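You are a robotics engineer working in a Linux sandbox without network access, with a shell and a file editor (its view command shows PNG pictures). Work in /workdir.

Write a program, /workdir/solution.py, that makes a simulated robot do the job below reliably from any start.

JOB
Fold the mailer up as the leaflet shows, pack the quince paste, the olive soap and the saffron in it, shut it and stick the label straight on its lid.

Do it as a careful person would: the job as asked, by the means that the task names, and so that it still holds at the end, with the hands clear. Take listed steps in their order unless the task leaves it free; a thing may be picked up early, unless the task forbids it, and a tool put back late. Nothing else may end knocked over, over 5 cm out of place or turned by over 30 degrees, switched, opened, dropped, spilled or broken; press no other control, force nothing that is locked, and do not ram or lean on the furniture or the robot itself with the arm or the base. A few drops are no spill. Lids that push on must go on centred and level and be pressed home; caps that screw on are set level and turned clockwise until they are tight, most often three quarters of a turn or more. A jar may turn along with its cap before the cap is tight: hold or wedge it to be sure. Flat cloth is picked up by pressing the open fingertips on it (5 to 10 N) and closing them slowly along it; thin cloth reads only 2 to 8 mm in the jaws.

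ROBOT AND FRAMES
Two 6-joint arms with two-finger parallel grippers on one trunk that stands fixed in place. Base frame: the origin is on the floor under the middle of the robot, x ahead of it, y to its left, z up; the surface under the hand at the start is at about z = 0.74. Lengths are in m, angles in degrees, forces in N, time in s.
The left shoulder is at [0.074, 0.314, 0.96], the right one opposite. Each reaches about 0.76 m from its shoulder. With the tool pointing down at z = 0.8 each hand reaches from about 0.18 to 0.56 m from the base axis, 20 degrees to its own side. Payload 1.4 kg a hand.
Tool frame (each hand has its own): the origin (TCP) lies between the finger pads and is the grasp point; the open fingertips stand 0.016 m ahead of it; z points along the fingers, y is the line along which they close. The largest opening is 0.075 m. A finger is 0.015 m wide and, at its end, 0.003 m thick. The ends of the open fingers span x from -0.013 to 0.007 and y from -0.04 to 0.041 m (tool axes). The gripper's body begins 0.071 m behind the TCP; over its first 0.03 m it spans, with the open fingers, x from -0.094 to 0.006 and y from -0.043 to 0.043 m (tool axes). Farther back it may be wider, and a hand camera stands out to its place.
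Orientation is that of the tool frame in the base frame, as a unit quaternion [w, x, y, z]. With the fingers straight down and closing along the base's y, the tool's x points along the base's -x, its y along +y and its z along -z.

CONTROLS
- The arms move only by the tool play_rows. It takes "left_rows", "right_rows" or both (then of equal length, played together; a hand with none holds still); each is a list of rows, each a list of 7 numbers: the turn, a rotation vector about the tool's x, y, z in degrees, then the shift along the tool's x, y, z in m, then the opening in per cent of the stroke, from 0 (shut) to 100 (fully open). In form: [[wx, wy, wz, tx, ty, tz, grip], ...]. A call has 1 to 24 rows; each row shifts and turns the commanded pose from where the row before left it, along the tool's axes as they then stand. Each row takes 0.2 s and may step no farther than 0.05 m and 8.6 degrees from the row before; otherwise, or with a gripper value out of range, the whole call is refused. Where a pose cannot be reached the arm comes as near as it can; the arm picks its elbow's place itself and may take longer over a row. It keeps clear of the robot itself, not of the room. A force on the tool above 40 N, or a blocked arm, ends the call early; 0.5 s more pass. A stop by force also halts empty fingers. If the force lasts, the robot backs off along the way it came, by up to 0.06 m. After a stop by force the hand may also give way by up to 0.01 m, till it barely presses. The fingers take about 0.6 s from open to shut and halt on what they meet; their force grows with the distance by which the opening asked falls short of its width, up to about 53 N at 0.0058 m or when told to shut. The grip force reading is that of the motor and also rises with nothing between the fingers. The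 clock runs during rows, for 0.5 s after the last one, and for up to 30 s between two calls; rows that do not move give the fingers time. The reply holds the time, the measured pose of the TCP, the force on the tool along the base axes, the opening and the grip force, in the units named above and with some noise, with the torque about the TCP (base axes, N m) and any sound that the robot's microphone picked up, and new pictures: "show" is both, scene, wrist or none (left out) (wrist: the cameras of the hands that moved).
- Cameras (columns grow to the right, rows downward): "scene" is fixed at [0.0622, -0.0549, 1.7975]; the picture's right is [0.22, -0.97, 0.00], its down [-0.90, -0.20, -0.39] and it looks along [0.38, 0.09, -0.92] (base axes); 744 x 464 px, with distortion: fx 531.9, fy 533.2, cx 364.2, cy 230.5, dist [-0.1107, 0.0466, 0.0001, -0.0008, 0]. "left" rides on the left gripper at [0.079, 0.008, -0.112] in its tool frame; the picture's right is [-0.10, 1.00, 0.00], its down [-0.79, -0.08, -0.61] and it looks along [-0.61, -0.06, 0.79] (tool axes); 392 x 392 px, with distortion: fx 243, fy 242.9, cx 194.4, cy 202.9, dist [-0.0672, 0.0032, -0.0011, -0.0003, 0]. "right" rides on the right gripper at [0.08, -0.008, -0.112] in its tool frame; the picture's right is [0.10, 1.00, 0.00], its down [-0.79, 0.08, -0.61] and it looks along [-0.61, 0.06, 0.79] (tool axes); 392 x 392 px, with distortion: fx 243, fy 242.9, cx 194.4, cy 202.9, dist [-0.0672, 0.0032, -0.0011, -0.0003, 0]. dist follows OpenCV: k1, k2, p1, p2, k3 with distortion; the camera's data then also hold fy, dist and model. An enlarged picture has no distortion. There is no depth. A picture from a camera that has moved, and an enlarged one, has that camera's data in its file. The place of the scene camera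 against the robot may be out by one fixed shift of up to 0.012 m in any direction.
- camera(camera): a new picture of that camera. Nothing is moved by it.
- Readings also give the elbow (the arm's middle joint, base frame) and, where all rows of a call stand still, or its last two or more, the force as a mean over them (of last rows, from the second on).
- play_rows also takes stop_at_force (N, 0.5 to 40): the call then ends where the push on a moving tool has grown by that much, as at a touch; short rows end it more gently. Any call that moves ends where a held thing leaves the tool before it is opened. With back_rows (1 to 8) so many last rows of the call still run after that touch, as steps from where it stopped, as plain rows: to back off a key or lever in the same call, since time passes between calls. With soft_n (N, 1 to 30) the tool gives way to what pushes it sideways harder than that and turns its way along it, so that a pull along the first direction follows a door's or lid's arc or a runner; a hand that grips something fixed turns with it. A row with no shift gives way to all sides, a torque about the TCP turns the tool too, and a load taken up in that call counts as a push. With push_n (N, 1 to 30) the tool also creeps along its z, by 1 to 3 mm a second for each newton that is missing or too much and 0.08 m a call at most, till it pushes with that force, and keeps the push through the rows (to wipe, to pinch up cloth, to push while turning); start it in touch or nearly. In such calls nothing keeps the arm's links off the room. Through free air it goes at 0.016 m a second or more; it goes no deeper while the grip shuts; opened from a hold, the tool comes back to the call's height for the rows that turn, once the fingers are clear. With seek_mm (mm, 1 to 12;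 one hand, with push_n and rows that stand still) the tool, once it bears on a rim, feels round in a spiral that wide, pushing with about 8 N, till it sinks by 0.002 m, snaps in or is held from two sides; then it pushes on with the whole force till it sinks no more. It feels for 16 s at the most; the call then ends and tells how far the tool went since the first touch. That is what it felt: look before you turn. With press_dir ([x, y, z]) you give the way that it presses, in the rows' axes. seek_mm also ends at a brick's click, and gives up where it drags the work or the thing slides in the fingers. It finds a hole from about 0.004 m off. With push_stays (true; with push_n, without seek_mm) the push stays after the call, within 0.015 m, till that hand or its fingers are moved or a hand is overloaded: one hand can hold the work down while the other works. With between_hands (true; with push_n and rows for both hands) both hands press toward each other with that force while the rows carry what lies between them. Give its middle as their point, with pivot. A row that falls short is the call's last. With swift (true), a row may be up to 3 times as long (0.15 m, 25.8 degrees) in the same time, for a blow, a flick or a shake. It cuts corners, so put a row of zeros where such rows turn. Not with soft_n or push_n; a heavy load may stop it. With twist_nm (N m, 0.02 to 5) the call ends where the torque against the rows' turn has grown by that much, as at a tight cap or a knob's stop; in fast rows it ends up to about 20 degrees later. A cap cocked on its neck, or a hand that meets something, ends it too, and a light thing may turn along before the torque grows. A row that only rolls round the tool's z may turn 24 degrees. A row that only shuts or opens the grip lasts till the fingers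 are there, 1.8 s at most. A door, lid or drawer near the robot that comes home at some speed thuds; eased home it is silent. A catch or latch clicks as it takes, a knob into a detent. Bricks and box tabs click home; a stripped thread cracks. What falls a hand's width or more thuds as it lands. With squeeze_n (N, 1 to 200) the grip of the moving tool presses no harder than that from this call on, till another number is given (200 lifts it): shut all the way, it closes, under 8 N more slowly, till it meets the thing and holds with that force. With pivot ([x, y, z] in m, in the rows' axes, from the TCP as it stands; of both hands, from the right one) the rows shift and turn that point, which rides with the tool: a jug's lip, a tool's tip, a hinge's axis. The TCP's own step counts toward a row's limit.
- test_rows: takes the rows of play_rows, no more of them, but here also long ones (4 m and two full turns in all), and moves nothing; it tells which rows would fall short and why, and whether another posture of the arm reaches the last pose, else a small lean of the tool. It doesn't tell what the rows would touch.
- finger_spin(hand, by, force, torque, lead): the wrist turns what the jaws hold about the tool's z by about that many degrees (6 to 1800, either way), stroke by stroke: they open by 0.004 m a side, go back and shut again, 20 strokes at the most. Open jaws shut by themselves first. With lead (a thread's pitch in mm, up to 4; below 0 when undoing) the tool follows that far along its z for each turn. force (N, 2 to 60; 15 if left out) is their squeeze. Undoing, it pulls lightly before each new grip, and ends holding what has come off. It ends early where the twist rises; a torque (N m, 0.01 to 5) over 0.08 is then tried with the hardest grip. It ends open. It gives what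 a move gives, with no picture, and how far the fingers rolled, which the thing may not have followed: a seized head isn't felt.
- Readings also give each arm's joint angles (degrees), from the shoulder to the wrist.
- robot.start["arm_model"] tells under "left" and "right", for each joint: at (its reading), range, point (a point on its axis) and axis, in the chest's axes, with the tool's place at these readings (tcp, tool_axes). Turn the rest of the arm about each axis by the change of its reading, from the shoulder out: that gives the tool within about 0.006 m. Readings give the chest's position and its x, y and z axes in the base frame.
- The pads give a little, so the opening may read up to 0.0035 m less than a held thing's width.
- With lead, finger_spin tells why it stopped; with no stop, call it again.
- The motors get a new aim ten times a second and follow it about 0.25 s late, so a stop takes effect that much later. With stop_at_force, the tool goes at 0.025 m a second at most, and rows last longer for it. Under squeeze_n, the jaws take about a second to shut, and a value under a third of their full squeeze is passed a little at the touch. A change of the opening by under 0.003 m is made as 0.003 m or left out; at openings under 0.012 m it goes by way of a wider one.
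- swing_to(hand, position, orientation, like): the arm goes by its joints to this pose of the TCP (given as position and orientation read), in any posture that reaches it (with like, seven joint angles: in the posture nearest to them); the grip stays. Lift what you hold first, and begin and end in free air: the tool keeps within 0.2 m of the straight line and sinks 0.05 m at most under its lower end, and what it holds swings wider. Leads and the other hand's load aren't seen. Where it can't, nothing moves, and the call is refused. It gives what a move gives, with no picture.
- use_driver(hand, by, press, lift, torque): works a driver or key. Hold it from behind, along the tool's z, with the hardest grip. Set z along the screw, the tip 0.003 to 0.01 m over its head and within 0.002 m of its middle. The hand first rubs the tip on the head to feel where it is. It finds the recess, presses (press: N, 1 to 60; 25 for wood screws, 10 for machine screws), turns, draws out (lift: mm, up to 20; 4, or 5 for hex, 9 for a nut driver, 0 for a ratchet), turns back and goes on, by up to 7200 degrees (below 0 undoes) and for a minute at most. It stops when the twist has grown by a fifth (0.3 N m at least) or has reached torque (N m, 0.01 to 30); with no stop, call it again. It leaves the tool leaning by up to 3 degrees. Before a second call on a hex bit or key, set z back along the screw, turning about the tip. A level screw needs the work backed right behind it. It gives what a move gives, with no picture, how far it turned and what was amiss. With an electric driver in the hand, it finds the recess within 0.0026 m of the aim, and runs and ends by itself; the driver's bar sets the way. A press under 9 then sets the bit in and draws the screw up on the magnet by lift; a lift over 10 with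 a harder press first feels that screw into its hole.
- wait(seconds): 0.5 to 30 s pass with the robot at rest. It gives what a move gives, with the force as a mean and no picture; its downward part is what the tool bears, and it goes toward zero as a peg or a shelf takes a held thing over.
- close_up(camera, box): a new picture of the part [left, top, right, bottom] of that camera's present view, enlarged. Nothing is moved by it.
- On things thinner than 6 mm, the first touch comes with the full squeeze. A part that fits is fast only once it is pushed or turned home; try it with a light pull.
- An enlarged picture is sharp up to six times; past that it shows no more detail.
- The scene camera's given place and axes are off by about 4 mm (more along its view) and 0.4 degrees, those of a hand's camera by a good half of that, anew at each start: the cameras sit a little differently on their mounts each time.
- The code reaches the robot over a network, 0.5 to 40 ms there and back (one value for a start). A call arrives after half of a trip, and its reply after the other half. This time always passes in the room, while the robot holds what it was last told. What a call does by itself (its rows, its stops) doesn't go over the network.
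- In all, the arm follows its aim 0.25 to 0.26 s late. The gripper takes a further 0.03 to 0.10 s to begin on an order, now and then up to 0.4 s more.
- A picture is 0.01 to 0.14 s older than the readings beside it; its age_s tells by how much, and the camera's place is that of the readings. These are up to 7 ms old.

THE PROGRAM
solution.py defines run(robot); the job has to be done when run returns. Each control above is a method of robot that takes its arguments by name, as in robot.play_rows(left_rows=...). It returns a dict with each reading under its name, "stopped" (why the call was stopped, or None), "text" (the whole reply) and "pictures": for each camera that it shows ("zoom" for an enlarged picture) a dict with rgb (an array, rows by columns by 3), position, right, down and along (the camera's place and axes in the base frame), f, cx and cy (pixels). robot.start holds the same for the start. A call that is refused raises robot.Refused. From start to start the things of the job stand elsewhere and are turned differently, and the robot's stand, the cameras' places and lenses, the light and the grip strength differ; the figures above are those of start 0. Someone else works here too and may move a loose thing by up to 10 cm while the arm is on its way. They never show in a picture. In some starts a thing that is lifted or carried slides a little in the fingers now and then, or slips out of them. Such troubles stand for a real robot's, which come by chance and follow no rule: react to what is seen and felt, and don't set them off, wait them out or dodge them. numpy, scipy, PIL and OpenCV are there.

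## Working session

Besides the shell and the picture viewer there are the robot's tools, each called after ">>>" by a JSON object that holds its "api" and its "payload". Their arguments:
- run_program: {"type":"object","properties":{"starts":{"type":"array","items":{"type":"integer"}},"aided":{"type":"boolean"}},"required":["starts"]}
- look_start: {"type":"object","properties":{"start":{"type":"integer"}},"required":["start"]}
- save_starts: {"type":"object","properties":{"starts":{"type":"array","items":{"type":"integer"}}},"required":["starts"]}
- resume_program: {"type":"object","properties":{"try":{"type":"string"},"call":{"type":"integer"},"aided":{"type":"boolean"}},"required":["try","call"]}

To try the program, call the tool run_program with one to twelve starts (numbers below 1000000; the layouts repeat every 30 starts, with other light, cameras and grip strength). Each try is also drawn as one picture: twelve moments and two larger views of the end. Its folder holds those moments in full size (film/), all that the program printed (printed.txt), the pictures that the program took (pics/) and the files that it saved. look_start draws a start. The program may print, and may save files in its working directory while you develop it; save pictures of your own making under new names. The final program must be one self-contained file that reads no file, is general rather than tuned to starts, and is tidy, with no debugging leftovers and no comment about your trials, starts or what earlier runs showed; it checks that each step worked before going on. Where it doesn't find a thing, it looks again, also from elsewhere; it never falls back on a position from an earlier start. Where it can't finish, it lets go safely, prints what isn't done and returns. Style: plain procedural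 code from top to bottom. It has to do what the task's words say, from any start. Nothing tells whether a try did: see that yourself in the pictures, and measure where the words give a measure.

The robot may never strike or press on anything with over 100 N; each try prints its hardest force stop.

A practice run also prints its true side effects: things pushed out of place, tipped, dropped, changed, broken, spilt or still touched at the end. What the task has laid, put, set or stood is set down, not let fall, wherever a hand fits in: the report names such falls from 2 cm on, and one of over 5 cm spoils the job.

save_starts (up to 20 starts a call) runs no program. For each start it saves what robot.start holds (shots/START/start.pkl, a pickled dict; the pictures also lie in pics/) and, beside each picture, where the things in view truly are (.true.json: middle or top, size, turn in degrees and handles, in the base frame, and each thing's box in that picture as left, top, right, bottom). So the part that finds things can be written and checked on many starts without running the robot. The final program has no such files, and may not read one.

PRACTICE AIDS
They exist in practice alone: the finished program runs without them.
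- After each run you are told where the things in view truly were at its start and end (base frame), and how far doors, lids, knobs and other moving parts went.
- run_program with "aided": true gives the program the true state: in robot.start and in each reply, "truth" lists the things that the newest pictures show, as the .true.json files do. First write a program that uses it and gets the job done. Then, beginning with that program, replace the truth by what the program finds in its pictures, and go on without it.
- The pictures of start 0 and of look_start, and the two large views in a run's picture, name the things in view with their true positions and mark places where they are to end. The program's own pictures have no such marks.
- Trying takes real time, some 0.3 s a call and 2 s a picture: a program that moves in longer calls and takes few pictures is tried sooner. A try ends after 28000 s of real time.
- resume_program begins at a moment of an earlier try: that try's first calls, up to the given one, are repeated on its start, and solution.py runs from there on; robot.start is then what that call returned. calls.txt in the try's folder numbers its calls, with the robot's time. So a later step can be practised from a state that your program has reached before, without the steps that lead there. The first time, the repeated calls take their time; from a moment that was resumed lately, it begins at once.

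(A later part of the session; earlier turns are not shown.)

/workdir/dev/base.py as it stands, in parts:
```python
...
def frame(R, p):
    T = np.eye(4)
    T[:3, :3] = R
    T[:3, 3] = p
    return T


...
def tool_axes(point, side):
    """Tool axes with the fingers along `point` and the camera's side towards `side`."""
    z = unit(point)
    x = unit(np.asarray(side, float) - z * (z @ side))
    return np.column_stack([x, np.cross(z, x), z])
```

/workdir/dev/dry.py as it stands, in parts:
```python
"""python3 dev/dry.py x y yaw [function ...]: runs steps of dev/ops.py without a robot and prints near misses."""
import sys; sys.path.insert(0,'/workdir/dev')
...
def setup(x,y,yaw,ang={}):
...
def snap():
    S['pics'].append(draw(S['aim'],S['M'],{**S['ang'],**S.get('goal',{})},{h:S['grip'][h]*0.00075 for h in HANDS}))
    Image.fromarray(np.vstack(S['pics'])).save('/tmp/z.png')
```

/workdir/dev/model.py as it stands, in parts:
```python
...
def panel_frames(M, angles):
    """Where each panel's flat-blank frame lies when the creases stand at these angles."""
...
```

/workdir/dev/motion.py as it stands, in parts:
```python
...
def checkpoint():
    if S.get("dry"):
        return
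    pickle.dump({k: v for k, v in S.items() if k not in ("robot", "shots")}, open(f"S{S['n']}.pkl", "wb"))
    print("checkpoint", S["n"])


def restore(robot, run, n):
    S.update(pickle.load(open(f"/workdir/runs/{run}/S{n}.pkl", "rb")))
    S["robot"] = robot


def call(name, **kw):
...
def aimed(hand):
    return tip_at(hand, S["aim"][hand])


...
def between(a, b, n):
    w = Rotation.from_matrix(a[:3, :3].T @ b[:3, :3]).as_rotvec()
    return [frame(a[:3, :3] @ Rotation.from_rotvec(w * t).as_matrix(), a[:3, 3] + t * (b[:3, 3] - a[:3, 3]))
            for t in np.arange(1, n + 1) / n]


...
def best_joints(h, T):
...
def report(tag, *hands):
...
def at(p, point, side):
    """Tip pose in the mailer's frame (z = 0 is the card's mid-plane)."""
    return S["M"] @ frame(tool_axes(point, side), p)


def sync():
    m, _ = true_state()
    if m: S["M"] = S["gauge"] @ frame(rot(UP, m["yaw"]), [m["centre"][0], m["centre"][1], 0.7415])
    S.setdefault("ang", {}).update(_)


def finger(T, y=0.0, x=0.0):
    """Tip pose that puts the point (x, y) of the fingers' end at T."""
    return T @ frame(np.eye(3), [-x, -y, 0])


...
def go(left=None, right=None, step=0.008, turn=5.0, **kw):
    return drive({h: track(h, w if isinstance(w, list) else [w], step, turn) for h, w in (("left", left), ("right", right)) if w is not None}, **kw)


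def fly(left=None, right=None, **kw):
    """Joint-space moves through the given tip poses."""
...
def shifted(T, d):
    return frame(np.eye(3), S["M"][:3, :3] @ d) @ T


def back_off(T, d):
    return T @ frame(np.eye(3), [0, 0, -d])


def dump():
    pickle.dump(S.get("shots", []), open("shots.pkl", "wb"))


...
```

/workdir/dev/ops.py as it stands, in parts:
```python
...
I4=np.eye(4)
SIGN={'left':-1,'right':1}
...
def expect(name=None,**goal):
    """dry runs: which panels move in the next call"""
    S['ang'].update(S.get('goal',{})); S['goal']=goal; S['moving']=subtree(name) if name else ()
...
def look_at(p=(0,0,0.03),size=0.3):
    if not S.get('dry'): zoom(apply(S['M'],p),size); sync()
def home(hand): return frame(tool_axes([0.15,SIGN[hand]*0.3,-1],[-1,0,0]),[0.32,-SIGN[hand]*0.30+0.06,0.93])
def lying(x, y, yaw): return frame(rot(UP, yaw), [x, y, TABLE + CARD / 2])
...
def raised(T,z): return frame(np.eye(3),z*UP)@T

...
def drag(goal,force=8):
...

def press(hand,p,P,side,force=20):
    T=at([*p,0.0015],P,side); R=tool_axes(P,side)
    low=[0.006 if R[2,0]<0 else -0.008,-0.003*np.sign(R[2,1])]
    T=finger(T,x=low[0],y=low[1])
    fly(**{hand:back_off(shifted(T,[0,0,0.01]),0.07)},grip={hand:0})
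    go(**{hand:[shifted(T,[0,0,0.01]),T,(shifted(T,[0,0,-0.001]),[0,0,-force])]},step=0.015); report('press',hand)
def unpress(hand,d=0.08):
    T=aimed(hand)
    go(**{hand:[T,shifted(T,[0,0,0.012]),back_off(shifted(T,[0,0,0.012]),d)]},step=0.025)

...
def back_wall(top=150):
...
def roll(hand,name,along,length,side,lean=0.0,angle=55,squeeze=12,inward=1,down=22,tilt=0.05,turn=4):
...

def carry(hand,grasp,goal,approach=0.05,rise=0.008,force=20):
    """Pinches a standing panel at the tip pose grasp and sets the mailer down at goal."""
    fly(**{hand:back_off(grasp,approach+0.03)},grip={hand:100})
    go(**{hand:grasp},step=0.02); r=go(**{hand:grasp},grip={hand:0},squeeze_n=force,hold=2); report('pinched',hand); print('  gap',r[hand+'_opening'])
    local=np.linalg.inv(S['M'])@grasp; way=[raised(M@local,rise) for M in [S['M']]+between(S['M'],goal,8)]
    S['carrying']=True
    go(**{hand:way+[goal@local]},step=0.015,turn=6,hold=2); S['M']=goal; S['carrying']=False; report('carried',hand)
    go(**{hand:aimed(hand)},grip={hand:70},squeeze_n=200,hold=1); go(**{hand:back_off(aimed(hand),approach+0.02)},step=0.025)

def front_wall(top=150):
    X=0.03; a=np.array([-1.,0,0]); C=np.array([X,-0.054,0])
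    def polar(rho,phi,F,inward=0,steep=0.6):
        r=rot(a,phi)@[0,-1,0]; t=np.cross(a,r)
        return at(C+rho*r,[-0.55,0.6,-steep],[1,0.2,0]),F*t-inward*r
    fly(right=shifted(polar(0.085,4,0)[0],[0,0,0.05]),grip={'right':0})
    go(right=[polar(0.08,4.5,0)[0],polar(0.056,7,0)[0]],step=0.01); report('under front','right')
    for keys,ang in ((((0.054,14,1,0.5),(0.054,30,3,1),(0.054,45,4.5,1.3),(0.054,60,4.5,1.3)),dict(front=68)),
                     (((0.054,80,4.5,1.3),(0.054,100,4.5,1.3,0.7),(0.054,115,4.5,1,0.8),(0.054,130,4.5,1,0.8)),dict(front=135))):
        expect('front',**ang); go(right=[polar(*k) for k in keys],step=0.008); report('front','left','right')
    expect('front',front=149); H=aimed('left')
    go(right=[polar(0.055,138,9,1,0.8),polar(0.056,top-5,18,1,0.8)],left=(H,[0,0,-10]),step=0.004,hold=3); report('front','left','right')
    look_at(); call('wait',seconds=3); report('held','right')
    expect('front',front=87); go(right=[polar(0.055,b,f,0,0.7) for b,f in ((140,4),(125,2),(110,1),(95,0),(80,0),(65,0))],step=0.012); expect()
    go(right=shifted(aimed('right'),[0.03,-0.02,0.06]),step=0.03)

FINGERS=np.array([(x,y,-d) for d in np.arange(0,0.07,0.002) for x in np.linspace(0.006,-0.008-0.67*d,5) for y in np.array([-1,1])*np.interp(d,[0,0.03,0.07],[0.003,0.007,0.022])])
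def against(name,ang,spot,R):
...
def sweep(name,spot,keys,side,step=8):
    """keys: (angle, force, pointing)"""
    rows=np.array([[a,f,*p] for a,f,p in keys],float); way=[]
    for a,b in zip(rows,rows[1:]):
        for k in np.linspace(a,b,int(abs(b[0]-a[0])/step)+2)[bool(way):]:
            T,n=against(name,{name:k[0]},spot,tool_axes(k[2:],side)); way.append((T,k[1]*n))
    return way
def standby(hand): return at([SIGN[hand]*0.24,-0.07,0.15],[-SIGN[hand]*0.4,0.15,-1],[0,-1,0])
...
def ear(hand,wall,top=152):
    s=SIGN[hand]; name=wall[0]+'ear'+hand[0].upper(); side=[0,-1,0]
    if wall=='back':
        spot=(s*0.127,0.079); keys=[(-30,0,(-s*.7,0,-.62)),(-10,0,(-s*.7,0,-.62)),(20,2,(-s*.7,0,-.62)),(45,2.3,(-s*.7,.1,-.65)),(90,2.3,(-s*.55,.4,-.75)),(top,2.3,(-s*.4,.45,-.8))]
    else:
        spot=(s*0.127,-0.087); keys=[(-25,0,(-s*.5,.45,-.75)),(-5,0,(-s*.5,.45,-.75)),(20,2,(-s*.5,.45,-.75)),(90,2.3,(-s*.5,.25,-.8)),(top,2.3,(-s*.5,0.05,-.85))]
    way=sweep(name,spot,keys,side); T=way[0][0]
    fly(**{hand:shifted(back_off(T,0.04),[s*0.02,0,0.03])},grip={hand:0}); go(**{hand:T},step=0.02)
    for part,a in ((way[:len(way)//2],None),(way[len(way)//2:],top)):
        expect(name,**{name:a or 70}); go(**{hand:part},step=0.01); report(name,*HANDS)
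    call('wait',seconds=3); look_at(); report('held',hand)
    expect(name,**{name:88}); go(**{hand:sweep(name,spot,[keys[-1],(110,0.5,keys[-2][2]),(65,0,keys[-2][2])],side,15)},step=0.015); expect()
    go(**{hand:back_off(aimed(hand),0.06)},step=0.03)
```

```bash
cd /workdir
python3 - <<'E'
s=open('dev/ops.py').read()
a=s.index('def carry('); b=s.index('def front_wall(')
s=s[:a]+'''def pinch(hand,x=0.04,lean=0.6,wall=92):
    """Takes hold of the front wall."""
    s=SIGN[hand]; side=[s,0,0]
    def grasp(b):
        F=panel_frames(I4,{'front':b})['front']
        return F@frame(tool_axes([-s*lean,1,0],side),[s*x,-0.054-0.036,0])
    G=S['M']@grasp(S['ang']['front'])
    fly(**{hand:back_off(G,0.07)},grip={hand:45})
    go(**{hand:G},step=0.015); r=go(**{hand:G},grip={hand:0},squeeze_n=200,hold=1); print('  gap',r[hand+'_opening'])
    S['held']=(hand,grasp(S['ang']['front']),grasp(wall)); S['ang']['front']=wall
def move(goal,rise=0.01,down=8):
    hand,loose,firm=S['held']; M=S['M']
    way=[raised(P@loose,rise) for P in [M]+between(M,goal,8)]
    S['carrying']=True
    go(**{hand:[aimed(hand)]+way+[goal@loose,(goal@firm,-down*UP)]},step=0.015,turn=6,hold=1); S['M']=goal; S['carrying']=False; report('moved',hand)
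def let_go():
    hand,loose,firm=S['held']
    go(**{hand:S['M']@firm}); go(**{hand:aimed(hand)},grip={hand:35},hold=1); go(**{hand:back_off(aimed(hand),0.07)},step=0.025)

'''+s[b:]
s=s.replace("[-0.55,0.6,-steep],[1,0.2,0]","[0.15,0.8,-steep],[-1,0,0]")
s+='''
def side_wall(hand):
    s=SIGN[hand]; n=hand[0].upper(); holder,loose,firm=S['held']; side=[0,-1,0]; Y=-0.012; M=S['M']
    def tip(x,z,lean,F=(0,0),gap=0.0):
        R=tool_axes([-s*np.sin(np.radians(lean)),0.25,-np.cos(np.radians(lean))],side); inner=-np.sign(R[0,1])*s
        return finger(M@frame(R,[s*x,Y,z]),y=inner*gap/2),np.array([s*F[0],0,F[1]])
    def polar(cx,cz,rho,phi,lean,F,gap=0.0):
        c,d=np.cos(np.radians(phi)),np.sin(np.radians(phi))
        return tip(cx+rho*c,cz+rho*d,lean,(-F*d,F*c),gap)
    fly(**{hand:raised(tip(0.255,0.008,58)[0],0.04)},grip={hand:0})
    go(**{hand:tip(0.25,0.008,58),holder:[M@loose,raised(M@loose,0.035)]},hold=1); report('lifted',*HANDS)
    go(**{hand:tip(0.205,0.008,58)},step=0.012)
    expect('outer'+n,**{'outer'+n:10,'inner'+n:5})
    go(**{hand:tip(0.205,0.02,58),holder:[M@loose,(M@firm,-10*UP)]}); report('under',*HANDS)
    for keys,ang in (([polar(0.093,0,0.113,p,l,1.5) for p,l in ((20,58),(35,58),(50,55))],(35,15,15)),
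                     ([polar(0.093,0,0.108,p,l,1.6) for p,l in ((65,52),(80,48),(95,42))],(75,20,20)),
                     ([polar(0.088,0.068,0.05,p,l,2.8) for p,l in ((115,35),(135,28),(155,20),(170,15))],(88,42,42))):
        expect('outer'+n,**dict(zip(('outer'+n,'top'+n,'inner'+n),ang))); go(**{hand:keys},step=0.01); report('side',*HANDS)
    look_at()
    gap=0.066; T,F=polar(0.088,0.068,0.05,170,10,2.8,gap); S['contact'][hand]=np.array([0,-np.sign((M[:3,:3].T@T[:3,1])[0])*s*gap/2,0])
    for g in np.linspace(0,gap,6)[1:]:
        go(**{hand:polar(0.088,0.068,0.05,172,10,2.8,g)},grip={hand:g/0.00075})
    report('opened',*HANDS)
    expect('outer'+n,**{'outer'+n:88,'top'+n:65,'inner'+n:65})
    go(**{hand:[tip(0.04,0.06,5,(0,-3),gap),tip(0.042,0.04,0,(0.5,-3),gap),tip(0.042,0.028,0,(1,-2),gap)]},step=0.006); report('down',*HANDS); look_at()
    S['contact'][hand]=np.zeros(3); expect('outer'+n,**{'outer'+n:90,'top'+n:90,'inner'+n:90})
    for g in np.linspace(gap,0.016,6)[1:]:
        go(**{hand:tip(0.0975-g,0.028,0,(0,-2),g)},grip={hand:g/0.00075}); report('closing',hand)
    r=go(**{hand:tip(0.0895,0.028,0,(0,-2))},grip={hand:0},squeeze_n=25,hold=2); look_at(); report('squeezed',*HANDS); print('  gap',r[hand+'_opening'])
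    go(**{hand:tip(0.0895,0.028,0)},grip={hand:45},squeeze_n=200,hold=1); go(**{hand:tip(0.0895,0.1,10)},step=0.025); expect()
'''
open('dev/ops.py','w').write(s)
E
cat > /tmp/d1.py <<'E'
import sys; sys.path.insert(0,'/workdir/dev')
from dry import *
from ops import *
setup(0.42,0.06,3,dict(tuck=21,front=24,back=79))
S['aim']['left']=best_joints('left',home('left'))[0]; S['aim']['right']=best_joints('right',home('right'))[0]
fly(left=at([-0.18,0.05,0.2],[0.5,0,-.8],[-1,0,0]))
press('left',(-0.04,0.018),[0.45,0.08,-0.85],[-1,0,0],22)
front_wall(); unpress('left',0.1); fly(right=home('right'))
S['ang']['front']=82
pinch('left'); move(lying(*map(float,sys.argv[1:4])))
h='right'
fly(**{h:standby(h)}); ear(h,'back'); snap(); ear(h,'front'); snap(); fly(**{h:standby(h)}); side_wall(h)
E
python3 /tmp/d1.py 0.42 0.12 -112 2>&1 | grep -v gap
```

```text
   [5 rows] l.cam/plate:15
-- press
-- under front
-- front
   [10 rows] ARMS.body/fin1:31 ARMS.body/body:15
-- front
   [7 rows] ARMS.body/body:6
-- front
-- held
   [13 rows] ARMS.body/body:8 ARMS.body/fin1:29
   [7 rows] l.cam/plate:20
   [8 rows] l.cam/plate:20
   [3 rows] l.cam/plate:17
-- moved
-- bearR
   [13 rows] r.body/wingR:-2 r.body/lid:2
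-- bearR
-- held
   [8 rows] r.body/lid:2 r.body/wingR:-2
   [3 rows] r.stick/plate:12 r.cam/plate:-21
   [4 rows] r.stick/plate:-18 r.cam/plate:-24
   [12 rows] r.stick/plate:-18 r.cam/plate:-20
-- fearR
-- fearR
-- held
   [3 rows] r.cam/plate:13
   [4 rows] r.cam/plate:17
   [7 rows] r.cam/plate:-19 r.stick/plate:-2
   [8 rows] l.tip1/front:-3 l.fin1/front:-4 r.stick/plate:-2 r.cam/plate:-16 r.fore/plate:9 r:-84..-72(J3)
-- lifted
   [4 rows] r.stick/plate:19 r.cam/plate:7 r.fore/plate:9 r:-83..-80(J3)
   [7 rows] r.stick/plate:17 r.cam/plate:3 r.fore/plate:19 r.tip1/innerR:-3 r.tip-1/innerR:-4
-- under
   [8 rows] r.stick/plate:18 r.cam/plate:0 r.tip1/innerR:-4 r.tip-1/innerR:-3
-- side
   [9 rows] r.cam/plate:14 r.tip1/innerR:-2 r.tip-1/innerR:-3
-- side
   [8 rows] ARMS.body/fin1:33 ARMS.body/body:24
-- side
   [2 rows] ARMS.body/body:20 r.tip1/innerR:-3 r.tip-1/innerR:-2
   [1 rows] r.tip1/innerR:-3 ARMS.body/fin1:25
   [1 rows] r.tip1/innerR:-3 r.tip-1/innerR:-3 ARMS.body/fin1:25
   [1 rows] r.tip1/innerR:-3 r.tip-1/topR:-2 ARMS.body/fin1:25
   [1 rows] r.tip1/innerR:-3 ARMS.body/fin1:25
-- opened
   [9 rows] ARMS.body/fin1:21 ARMS.body/body:27 r.tip1/innerR:-3
-- down
   [1 rows] ARMS.body/body:23
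-- closing
   [1 rows] ARMS.body/body:26
-- closing
   [1 rows] ARMS.body/body:30
-- closing
   [1 rows] ARMS.body/body:33
-- closing
-- closing
   [3 rows] r.tip-1/fearR:-3 r.tip1/innerR:-5 r.fin1/topR:-5 r.fin1/innerR:-5 r.tip-1/outerR:-4 r.fin-1/outerR:-5 r.fin-1/topR:-5
-- squeezed
```

```bash
cd /workdir; python3 - <<'E'
s=open('dev/ops.py').read()
a=s.index('def front_wall('); b=s.index('FINGERS=')
s=s[:a]+'''def front_wall(top=148):
    spot=(0.05,-0.108); side=[-1,0,0]; b0=S['ang']['front']; steep,flat=(0.1,0.57,-0.82),(0.1,0.75,-0.66)
    way=sweep('front',spot,[(b0,0,steep),(b0+20,3.5,steep),(70,4.5,steep)],side,6); T=way[0][0]
    fly(right=shifted(T,[0,-0.015,0.05]),grip={'right':0})
    go(right=[shifted(T,[0,-0.014,0]),T],step=0.012); report('under front','right')
    expect('front',front=70); go(right=way); report('front','left','right')
    expect('front',front=133); go(right=sweep('front',spot,[(70,4.5,steep),(133,4.5,flat)],side)); report('front','left','right')
    expect('front',front=top); H=aimed('left')
    go(right=sweep('front',spot,[(133,4.5,flat),(140,9,flat),(top,18,flat)],side,4),left=(H,[0,0,-10]),hold=3); report('front','left','right')
    look_at(); call('wait',seconds=3); report('held','right')
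    expect('front',front=87); go(right=sweep('front',spot,[(top,14,flat),(138,4,flat),(100,0,flat),(65,0,flat)],side,15),step=0.012); expect()
    go(right=back_off(aimed('right'),0.07),step=0.03)

'''+s[b:]
s=s.replace("""        spot=(s*0.127,-0.087); keys=[(-25,0,(-s*.5,.45,-.75)),(-5,0,(-s*.5,.45,-.75)),(20,2,(-s*.5,.45,-.75)),(90,2.3,(-s*.5,.25,-.8)),(top,2.3,(-s*.5,0.05,-.85))]""",
"""        P=(-s*.55,.1,-.82); side=[s,0,0]; spot=(s*0.127,-0.087); keys=[(-30,0,P),(-10,0,P),(20,2,P),(90,2.3,P),(top,2.3,P)]""")
s=s.replace("(top,2.3,(-s*.4,.45,-.8))","(top,2.3,(-s*.4,.52,-.78))").replace("def pinch(hand,x=0.04","def pinch(hand,x=0.055")
a=s.index("    fly(**{hand:raised(tip(0.255"); b=s.index("                     ([polar(0.093,0,0.108")
s=s[:a]+'''    fly(**{hand:tip(0.255,0.065,48)[0]},grip={hand:0})
    go(**{holder:[M@loose,raised(M@loose,0.095)]},step=0.015,hold=1); report('lifted',*HANDS)
    go(**{hand:tip(0.205,0.065,48)},step=0.015)
    expect('outer'+n,**{'outer'+n:27,'top'+n:8,'inner'+n:8})
    go(**{hand:[tip(0.205,0.065,48,(0,0.5)),tip(0.198,0.065,48,(0,1)),tip(0.19,0.065,48,(-0.5,1.2)),tip(0.19,0.065,48,(-0.5,1.2))],holder:[raised(M@loose,0.075),(raised(M@loose,0.06),-UP),(M@loose,-2*UP),(M@firm,-10*UP)]}); report('under',*HANDS)
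    for keys,ang in (([polar(0.093,0,0.113,p,l,1.5) for p,l in ((35,48),(50,48))],(38,12,12)),
'''+s[b:]
s=s.replace("((65,52),(80,48),(95,42))","((65,48),(80,45),(95,40))")
open('dev/ops.py','w').write(s)
E
sed -i 's/setup(0.42,0.06,3/setup(0.42,0.10,0/; s/fly(left=at(\[-0.18,0.05,0.2\]/fly(left=at([-0.13,0.02,0.15]/' /tmp/d1.py; python3 /tmp/d1.py 0.435 0.13 -100 2>&1 | grep -v gap | grep -v "^-- closing"
```

```text
   [7 rows] l.fin-1/tuck:-3
-- press
-- under front
-- front
   [9 rows] ARMS.body/fin1:26
-- front
   [9 rows] ARMS.body/fin1:26 ARMS.body/body:22
-- front
-- held
   [11 rows] ARMS.body/body:22 ARMS.body/fin1:29
   [3 rows] l.cam/plate:7 l.stick/plate:20
   [5 rows] l.cam/plate:5
-- moved
-- bearR
   [13 rows] r.body/wingR:4
-- bearR
-- held
   [8 rows] r.body/wingR:3
-- fearR
-- fearR
-- held
   [10 rows] l.tip1/front:-3 l.fin1/front:-4
-- lifted
   [15 rows] r.tip-1/innerR:-3
-- under
   [4 rows] r.tip1/innerR:-2 r.tip-1/innerR:-4
-- side
   [9 rows] r.tip1/innerR:-2 r.tip-1/innerR:-2
-- side
-- side
   [2 rows] ARMS.body/fin1:35 r.tip1/innerR:-3 r.tip-1/innerR:-2 ARMS.body/body:33
   [1 rows] r.tip1/innerR:-3
   [1 rows] r.tip1/innerR:-3 r.tip-1/innerR:-3
   [1 rows] r.tip1/innerR:-3 r.tip-1/topR:-2
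   [1 rows] r.tip1/innerR:-3
-- opened
   [9 rows] ARMS.body/fin1:32 r.tip1/innerR:-3
-- down
   [1 rows] ARMS.body/body:33
   [3 rows] r.tip-1/fearR:-3 r.tip1/innerR:-5 r.fin1/topR:-5 r.fin1/innerR:-5 r.tip-1/outerR:-4 r.fin-1/outerR:-5 r.fin-1/topR:-5
-- squeezed
```

```bash
cd /workdir; python3 - <<'E'
s=open('dev/ops.py').read()
s=s.replace("def press(hand,p,P,side,force=20):","def press(hand,p,P,side,force=20,via=(0,-0.02,0.06)):").replace("back_off(shifted(T,[0,0,0.01]),0.07)},grip={hand:0})","shifted(T,via)},grip={hand:0})")
s=s.replace("def unpress(hand,d=0.08):","def unpress(hand,via=(0,-0.02,0.07)):").replace("back_off(shifted(T,[0,0,0.012]),d)]","shifted(T,via)]")
s=s.replace("fly(**{hand:back_off(G,0.07)},grip={hand:45})","fly(**{hand:shifted(G,[0,-0.007,0.06])},grip={hand:45})").replace("go(**{hand:back_off(aimed(hand),0.07)},step=0.025)","go(**{hand:raised(aimed(hand),0.06)},step=0.025)")
open('dev/ops.py','w').write(s)
E
cat > /tmp/seq.py <<'E'
def walls():
    fly(left=home('left'))
    roll('left','front',-0.045,0.0643,[-1,0,0]); sync()
    roll('left','tuck',0,0.0589,[-1,0,0]); fly(left=home('left'),right=home('right')); look_at((0,0.1,0),0.4); report('rest'); checkpoint()
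    if S.get('dry'): S['ang'].update(front=24,tuck=25)
    press('right',(-0.04,-0.03),[0.45,0.7,-0.63],[-1,0,0],14)
    back_wall(); unpress('right'); fly(left=at([-0.1,0.2,0.27],[0.5,-0.2,-.8],[-1,0,0]),right=home('right')); look_at(size=0.4); report('rest'); checkpoint()
    if S.get('dry'): S['ang'].update(back=79,lid=0,tuck=21)
    fly(left=at([-0.1,-0.01,0.24],[0.5,0,-.8],[-1,0,0]))
    press('left',(-0.035,0.018),[0.4,0.08,-0.85],[-1,0,0],22)
    front_wall(); unpress('left',(0,-0.02,0.1)); fly(right=home('right')); look_at(); report('rest')
    if S.get('dry'): S['ang'].update(front=82)
    pinch('left',0.045,0.35); move(lying(0.435,0.13,-100)); let_go(); look_at(); report('rest'); checkpoint()
E
cat /tmp/seq.py >> dev/ops.py
cat > /tmp/d1.py <<'E'
import sys; sys.path.insert(0,'/workdir/dev')
from dry import *
from ops import *
setup(0.40,0.10,0)
walls()
E
python3 /tmp/d1.py | grep -v "gap\|^--" | cut -c1-150
cat > solution.py <<'E'
import sys,time
sys.path.insert(0,'/workdir/dev')
from ops import *
from vision import *
def run(robot):
    restore(robot,'027_start10',51); np.set_printoptions(precision=1,suppress=True); S['ang']={}
    try:
        drag(lying(0.415,0.115,-2)); look_at(); fly(right=home('right'))
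        walls()
    finally: dump()
E
```

```text
   [6 rows] l.tip1/front:-3 l.tip-1/front:-2 l.fin-1/front:-3
   [3 rows] l.tip1/base:-2
   [6 rows] l.tip1/tuck:-3 l.tip-1/tuck:-4
   [3 rows] l.tip-1/lid:-3
   [7 rows] r.body/front:0
   [6 rows] r.body/front:0
   [8 rows] r.body/front:0
   [17 rows] r.body/front:0
   [10 rows] r.body/front:0 l.tip1/lid:-3 l.tip-1/lid:-3
   [8 rows] r.body/front:0 l.tip-1/back:-3 l.body/lid:3
   [4 rows] r.body/front:0
   [4 rows] r.body/front:0
   [7 rows] r.body/front:0 r.body/tuck:-9 r.motor/tuck:-11
   [7 rows] r.body/front:0 r.fin1/lid:-10 r.fin1/tuck:-6 r.body/lid:-16 r.body/tuck:-16 r.body/wingL:-4 r.motor/tuck:-15
   [11 rows] r.body/front:0
   [3 rows] r.body/front:0
   [5 rows] r.body/front:0
   [9 rows] ARMS.body/fin1:27 ARMS.body/body:21
   [9 rows] ARMS.body/body:17
   [11 rows] ARMS.body/body:17 ARMS.body/fin1:26
```

>>> {"api": "resume_program", "payload": {"try": "027_start10", "call": 51, "aided": true}}

```text
start 10: the program ran to its end; ended at 232 s after 68 calls; force stops 0; side effects: none; picture: runs/039_start10/film.png
truly, at the start (base frame, m): mailer middle [0.517, 0.128, 0.741], turned 13.0 degrees; quince paste middle [0.433, 0.536, 0.749], turned 103.0 degrees; mailer inside top [0.516, 0.132, 0.743], turned 13.0 degrees; olive soap middle [0.586, 0.528, 0.749], turned -175.0 degrees; saffron middle [0.407, -0.254, 0.748], turned -112.0 degrees; label middle [0.505, -0.18, 0.815], turned -90.0 degrees; mailer left inner wall middle [0.325, 0.085, 0.741], turned to 0.0 degrees (shut 90.0, open 0.0); mailer left wall top middle [0.359, 0.092, 0.741], turned to 0.0 degrees (shut 90.0, open 0.0); mailer left lid wing middle [0.376, 0.272, 0.741], turned to 0.0 degrees (shut 90.0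, open 0.0); mailer left front ear middle [0.425, 0.02, 0.741], turned to -0.0 degrees (shut 90.0, open 0.0); mailer left back ear middle [0.387, 0.186, 0.741], turned to 0.0 degrees (shut 90.0, open 0.0); mailer left outer wall middle [0.394, 0.1, 0.741], turned to -0.0 degrees (shut 90.0, open 0.0); mailer lid middle [0.479, 0.295, 0.741], turned to -0.0 degrees (shut 90.0, open 0.0); mailer tuck flap middle [0.462, 0.374, 0.741], turned to -0.0 degrees (shut 90.0, open 0.0); mailer back wall middle [0.498, 0.212, 0.741], turned to -0.0 degrees (shut 90.0, open 0.0); mailer front wall middle [0.536, 0.044, 0.741], turned to 0.0 degrees (shut 90.0, open 0.0)
truly, at the end (base frame, m): mailer middle [0.423, 0.13, 0.741], turned -100.0 degrees; quince paste middle [0.433, 0.536, 0.749], turned 103.0 degrees; mailer inside top [0.427, 0.13, 0.743], turned -100.0 degrees; olive soap middle [0.586, 0.528, 0.749], turned -175.0 degrees; saffron middle [0.407, -0.254, 0.748], turned -112.0 degrees; label middle [0.396, -0.165, 0.74], turned -89.0 degrees; mailer front wall middle [0.367, 0.14, 0.774], turned to 84.7 degrees (shut 90.0, open 0.0); mailer left front ear middle [0.382, 0.253, 0.772], turned to -12.6 degrees (shut 90.0, open 0.0); mailer left outer wall middle [0.445, 0.254, 0.742], turned to 0.1 degrees (shut 90.0, open 0.0); mailer left wall top middle [0.452, 0.29, 0.742], turned to -0.0 degrees (shut 90.0, open 0.0); mailer back wall middle [0.502, 0.116, 0.761], turned to 35.9 degrees (shut 90.0, open 0.0); mailer left back ear middle [0.521, 0.228, 0.76], turned to 0.1 degrees (shut 90.0, open 0.0); mailer right front ear middle [0.342, 0.03, 0.772], turned to -12.6 degrees (shut 90.0, open 0.0); mailer left inner wall middle [0.458, 0.324, 0.742], turned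 to -0.0 degrees (shut 90.0, open 0.0); mailer lid middle [0.57, 0.104, 0.811], turned to 0.5 degrees (shut 90.0, open 0.0); mailer left lid wing middle [0.588, 0.208, 0.811], turned to 0.1 degrees (shut 90.0, open 0.0)
truly, parts that move: mailer left inner wall turns from 90 (shut) to 0 (open) degrees: 0 at the start, 0 to 0 on the way, -0 at the end; mailer left wall top turns from 90 (shut) to 0 (open) degrees: 0 at the start, 0 to 0 on the way, -0 at the end; mailer left lid wing turns from 90 (shut) to 0 (open) degrees: 0 at the start, 0 to 0.1 on the way, 0.1 at the end; mailer left front ear turns from 90 (shut) to 0 (open) degrees: -0 at the start, -29.3 to -0 on the way, -12.6 at the end; mailer left back ear turns from 90 (shut) to 0 (open) degrees: 0 at the start, 0 to 0.1 on the way, 0.1 at the end; mailer left outer wall turns from 90 (shut) to 0 (open) degrees: -0 at the start, -0 to 2.1 on the way, 0.1 at the end; mailer lid turns from 90 (shut) to 0 (open) degrees: -0 at the start, -0.1 to 13.1 on the way, 0.5 at the end; mailer tuck flap turns from 90 (shut) to 0 (open) degrees: -0 at the start, -0 to 55.5 on the way, 25.1 at the end
21 0.0616 0.0512 15.7
74 held |M [403, 96, 742] 1 t0 tuck:56
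78 rest |M [403, 96, 742] 1 t0 front:15 tuck:25
checkpoint 78
80 press |r p[-35, -31, 7] e[-1, -1, 3] F[1, -2, 15] |M [403, 96, 741] 1 t0 front:15
82 under tuck |l p[20, 274, 6] e[0, 0, 0] F[4, 6, -3] |M [403, 96, 741] 1 t0 front:15 tuck:25
83 back |l p[21, 202, 134] e[1, 0, 0] F[3, 7, -3] |r p[-35, -31, 8] e[-1, -1, 3] F[-1, -2, 13] |M [403, 96, 742] 1 t0 back:28 front:15 lid:13 tuck:34
84 back |l p[20, 146, 78] e[0, 0, 0] F[-1, 3, 1] |r p[-36, -31, 8] e[-1, -1, 3] F[-1, -1, 14] |M [404, 94, 742] 0 t0 back:38 front:15 lid:9 tuck:26
85 back |l p[20, 99, 32] e[0, -2, 4] F[0, 3, 1] |r p[-35, -31, 8] e[0, -1, 3] F[0, -2, 13] |M [404, 91, 742] -1 t0 back:38 front:15 lid:3
86 back |l p[21, 82, 44] e[1, 1, -3] F[3, 5, -8] |r p[-35, -30, 10] e[0, 0, 5] F[-2, -5, 18] |M [405, 91, 749] -1 t8 back:40 front:15 outerL:2
87 back |l p[27, 57, 41] e[7, 13, -12] F[0, 7, 0] |r p[-33, -32, 11] e[2, -2, 6] F[-1, -6, 14] |M [407, 86, 749] -4 t9 back:58 front:15 outerL:2
88 back |l p[29, 40, 23] e[9, 22, -18] F[4, 8, 1] |r p[-32, -35, 8] e[3, -5, 3] F[-1, -6, 15] |M [410, 77, 742] -9 t0 back:81 front:15
89 back |l p[-1, 19, 3] e[-21, 10, -29] F[1, 6, 6] |r p[-34, -30, 8] e[1, 0, 3] F[1, -1, 4] |M [403, 54, 741] -9 t0 back:78 front:15 lid:2
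91 held |l p[-11, 60, 3] e[-22, 6, -29] F[0, 7, 8] |M [403, 54, 741] -9 t0 back:78 front:15 lid:2
96 rest |M [394, 16, 742] -16 t0 back:37 front:15 tuck:25
checkpoint 96
99 press |l p[-33, 26, 5] e[-3, 5, 1] F[0, 1, 26] |M [394, 16, 741] -16 t0 back:37 front:15
101 under front |r p[49, -111, 0] e[-1, -1, 3] F[-2, -1, 2] |M [394, 16, 741] -16 t0 back:37 front:15
102 front |l p[-34, 26, 3] e[-4, 5, 0] F[-1, 0, 25] |r p[49, -75, 48] e[-1, 2, -2] F[-2, -4, -3] |M [394, 16, 741] -16 t0 back:37 front:68
103 front |l p[-34, 26, 3] e[-4, 5, 0] F[-1, 1, 26] |r p[49, -19, 42] e[-1, 0, 1] F[0, -3, 5] |M [394, 16, 741] -16 t0 back:37 front:129
104 front |l p[-30, 23, 4] e[-1, 2, 1] F[-2, 1, 9] |r p[49, -8, 32] e[-1, 2, 1] F[1, -5, 14] |M [394, 16, 741] -16 t0 back:37 fearL:-25 fearR:-25 front:146
106 held |r p[49, -7, 31] e[-1, 3, 0] F[1, -4, 13] |M [394, 16, 741] -16 t0 back:37 fearL:-29 fearR:-29 front:148
111 rest |M [395, 16, 741] -16 t0 back:37 fearL:-13 fearR:-13 front:85
  gap 0.0021
115 moved |l p[-45, -54, 34] e[0, -1, -2] F[0, -2, 9] |M [421, 131, 741] -100 t0 back:36 fearL:-13 fearR:-13 front:92
119 rest |M [423, 130, 741] -100 t0 back:36 fearL:-13 fearR:-13 front:85
checkpoint 119
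```

```bash
cd /workdir; wc -l dev/*.py solution.py; cat solution.py
```

```text
  109 dev/base.py
   26 dev/dry.py
   56 dev/model.py
  269 dev/motion.py
  223 dev/ops.py
   99 dev/ops_old.py
   20 dev/tools.py
   96 dev/view.py
  249 dev/vision.py
   10 solution.py
 1157 total
import sys,time
sys.path.insert(0,'/workdir/dev')
from ops import *
from vision import *
def run(robot):
    restore(robot,'027_start10',51); np.set_printoptions(precision=1,suppress=True); S['ang']={}
    try:
        drag(lying(0.415,0.115,-2)); look_at(); fly(right=home('right'))
        walls()
    finally: dump()
```

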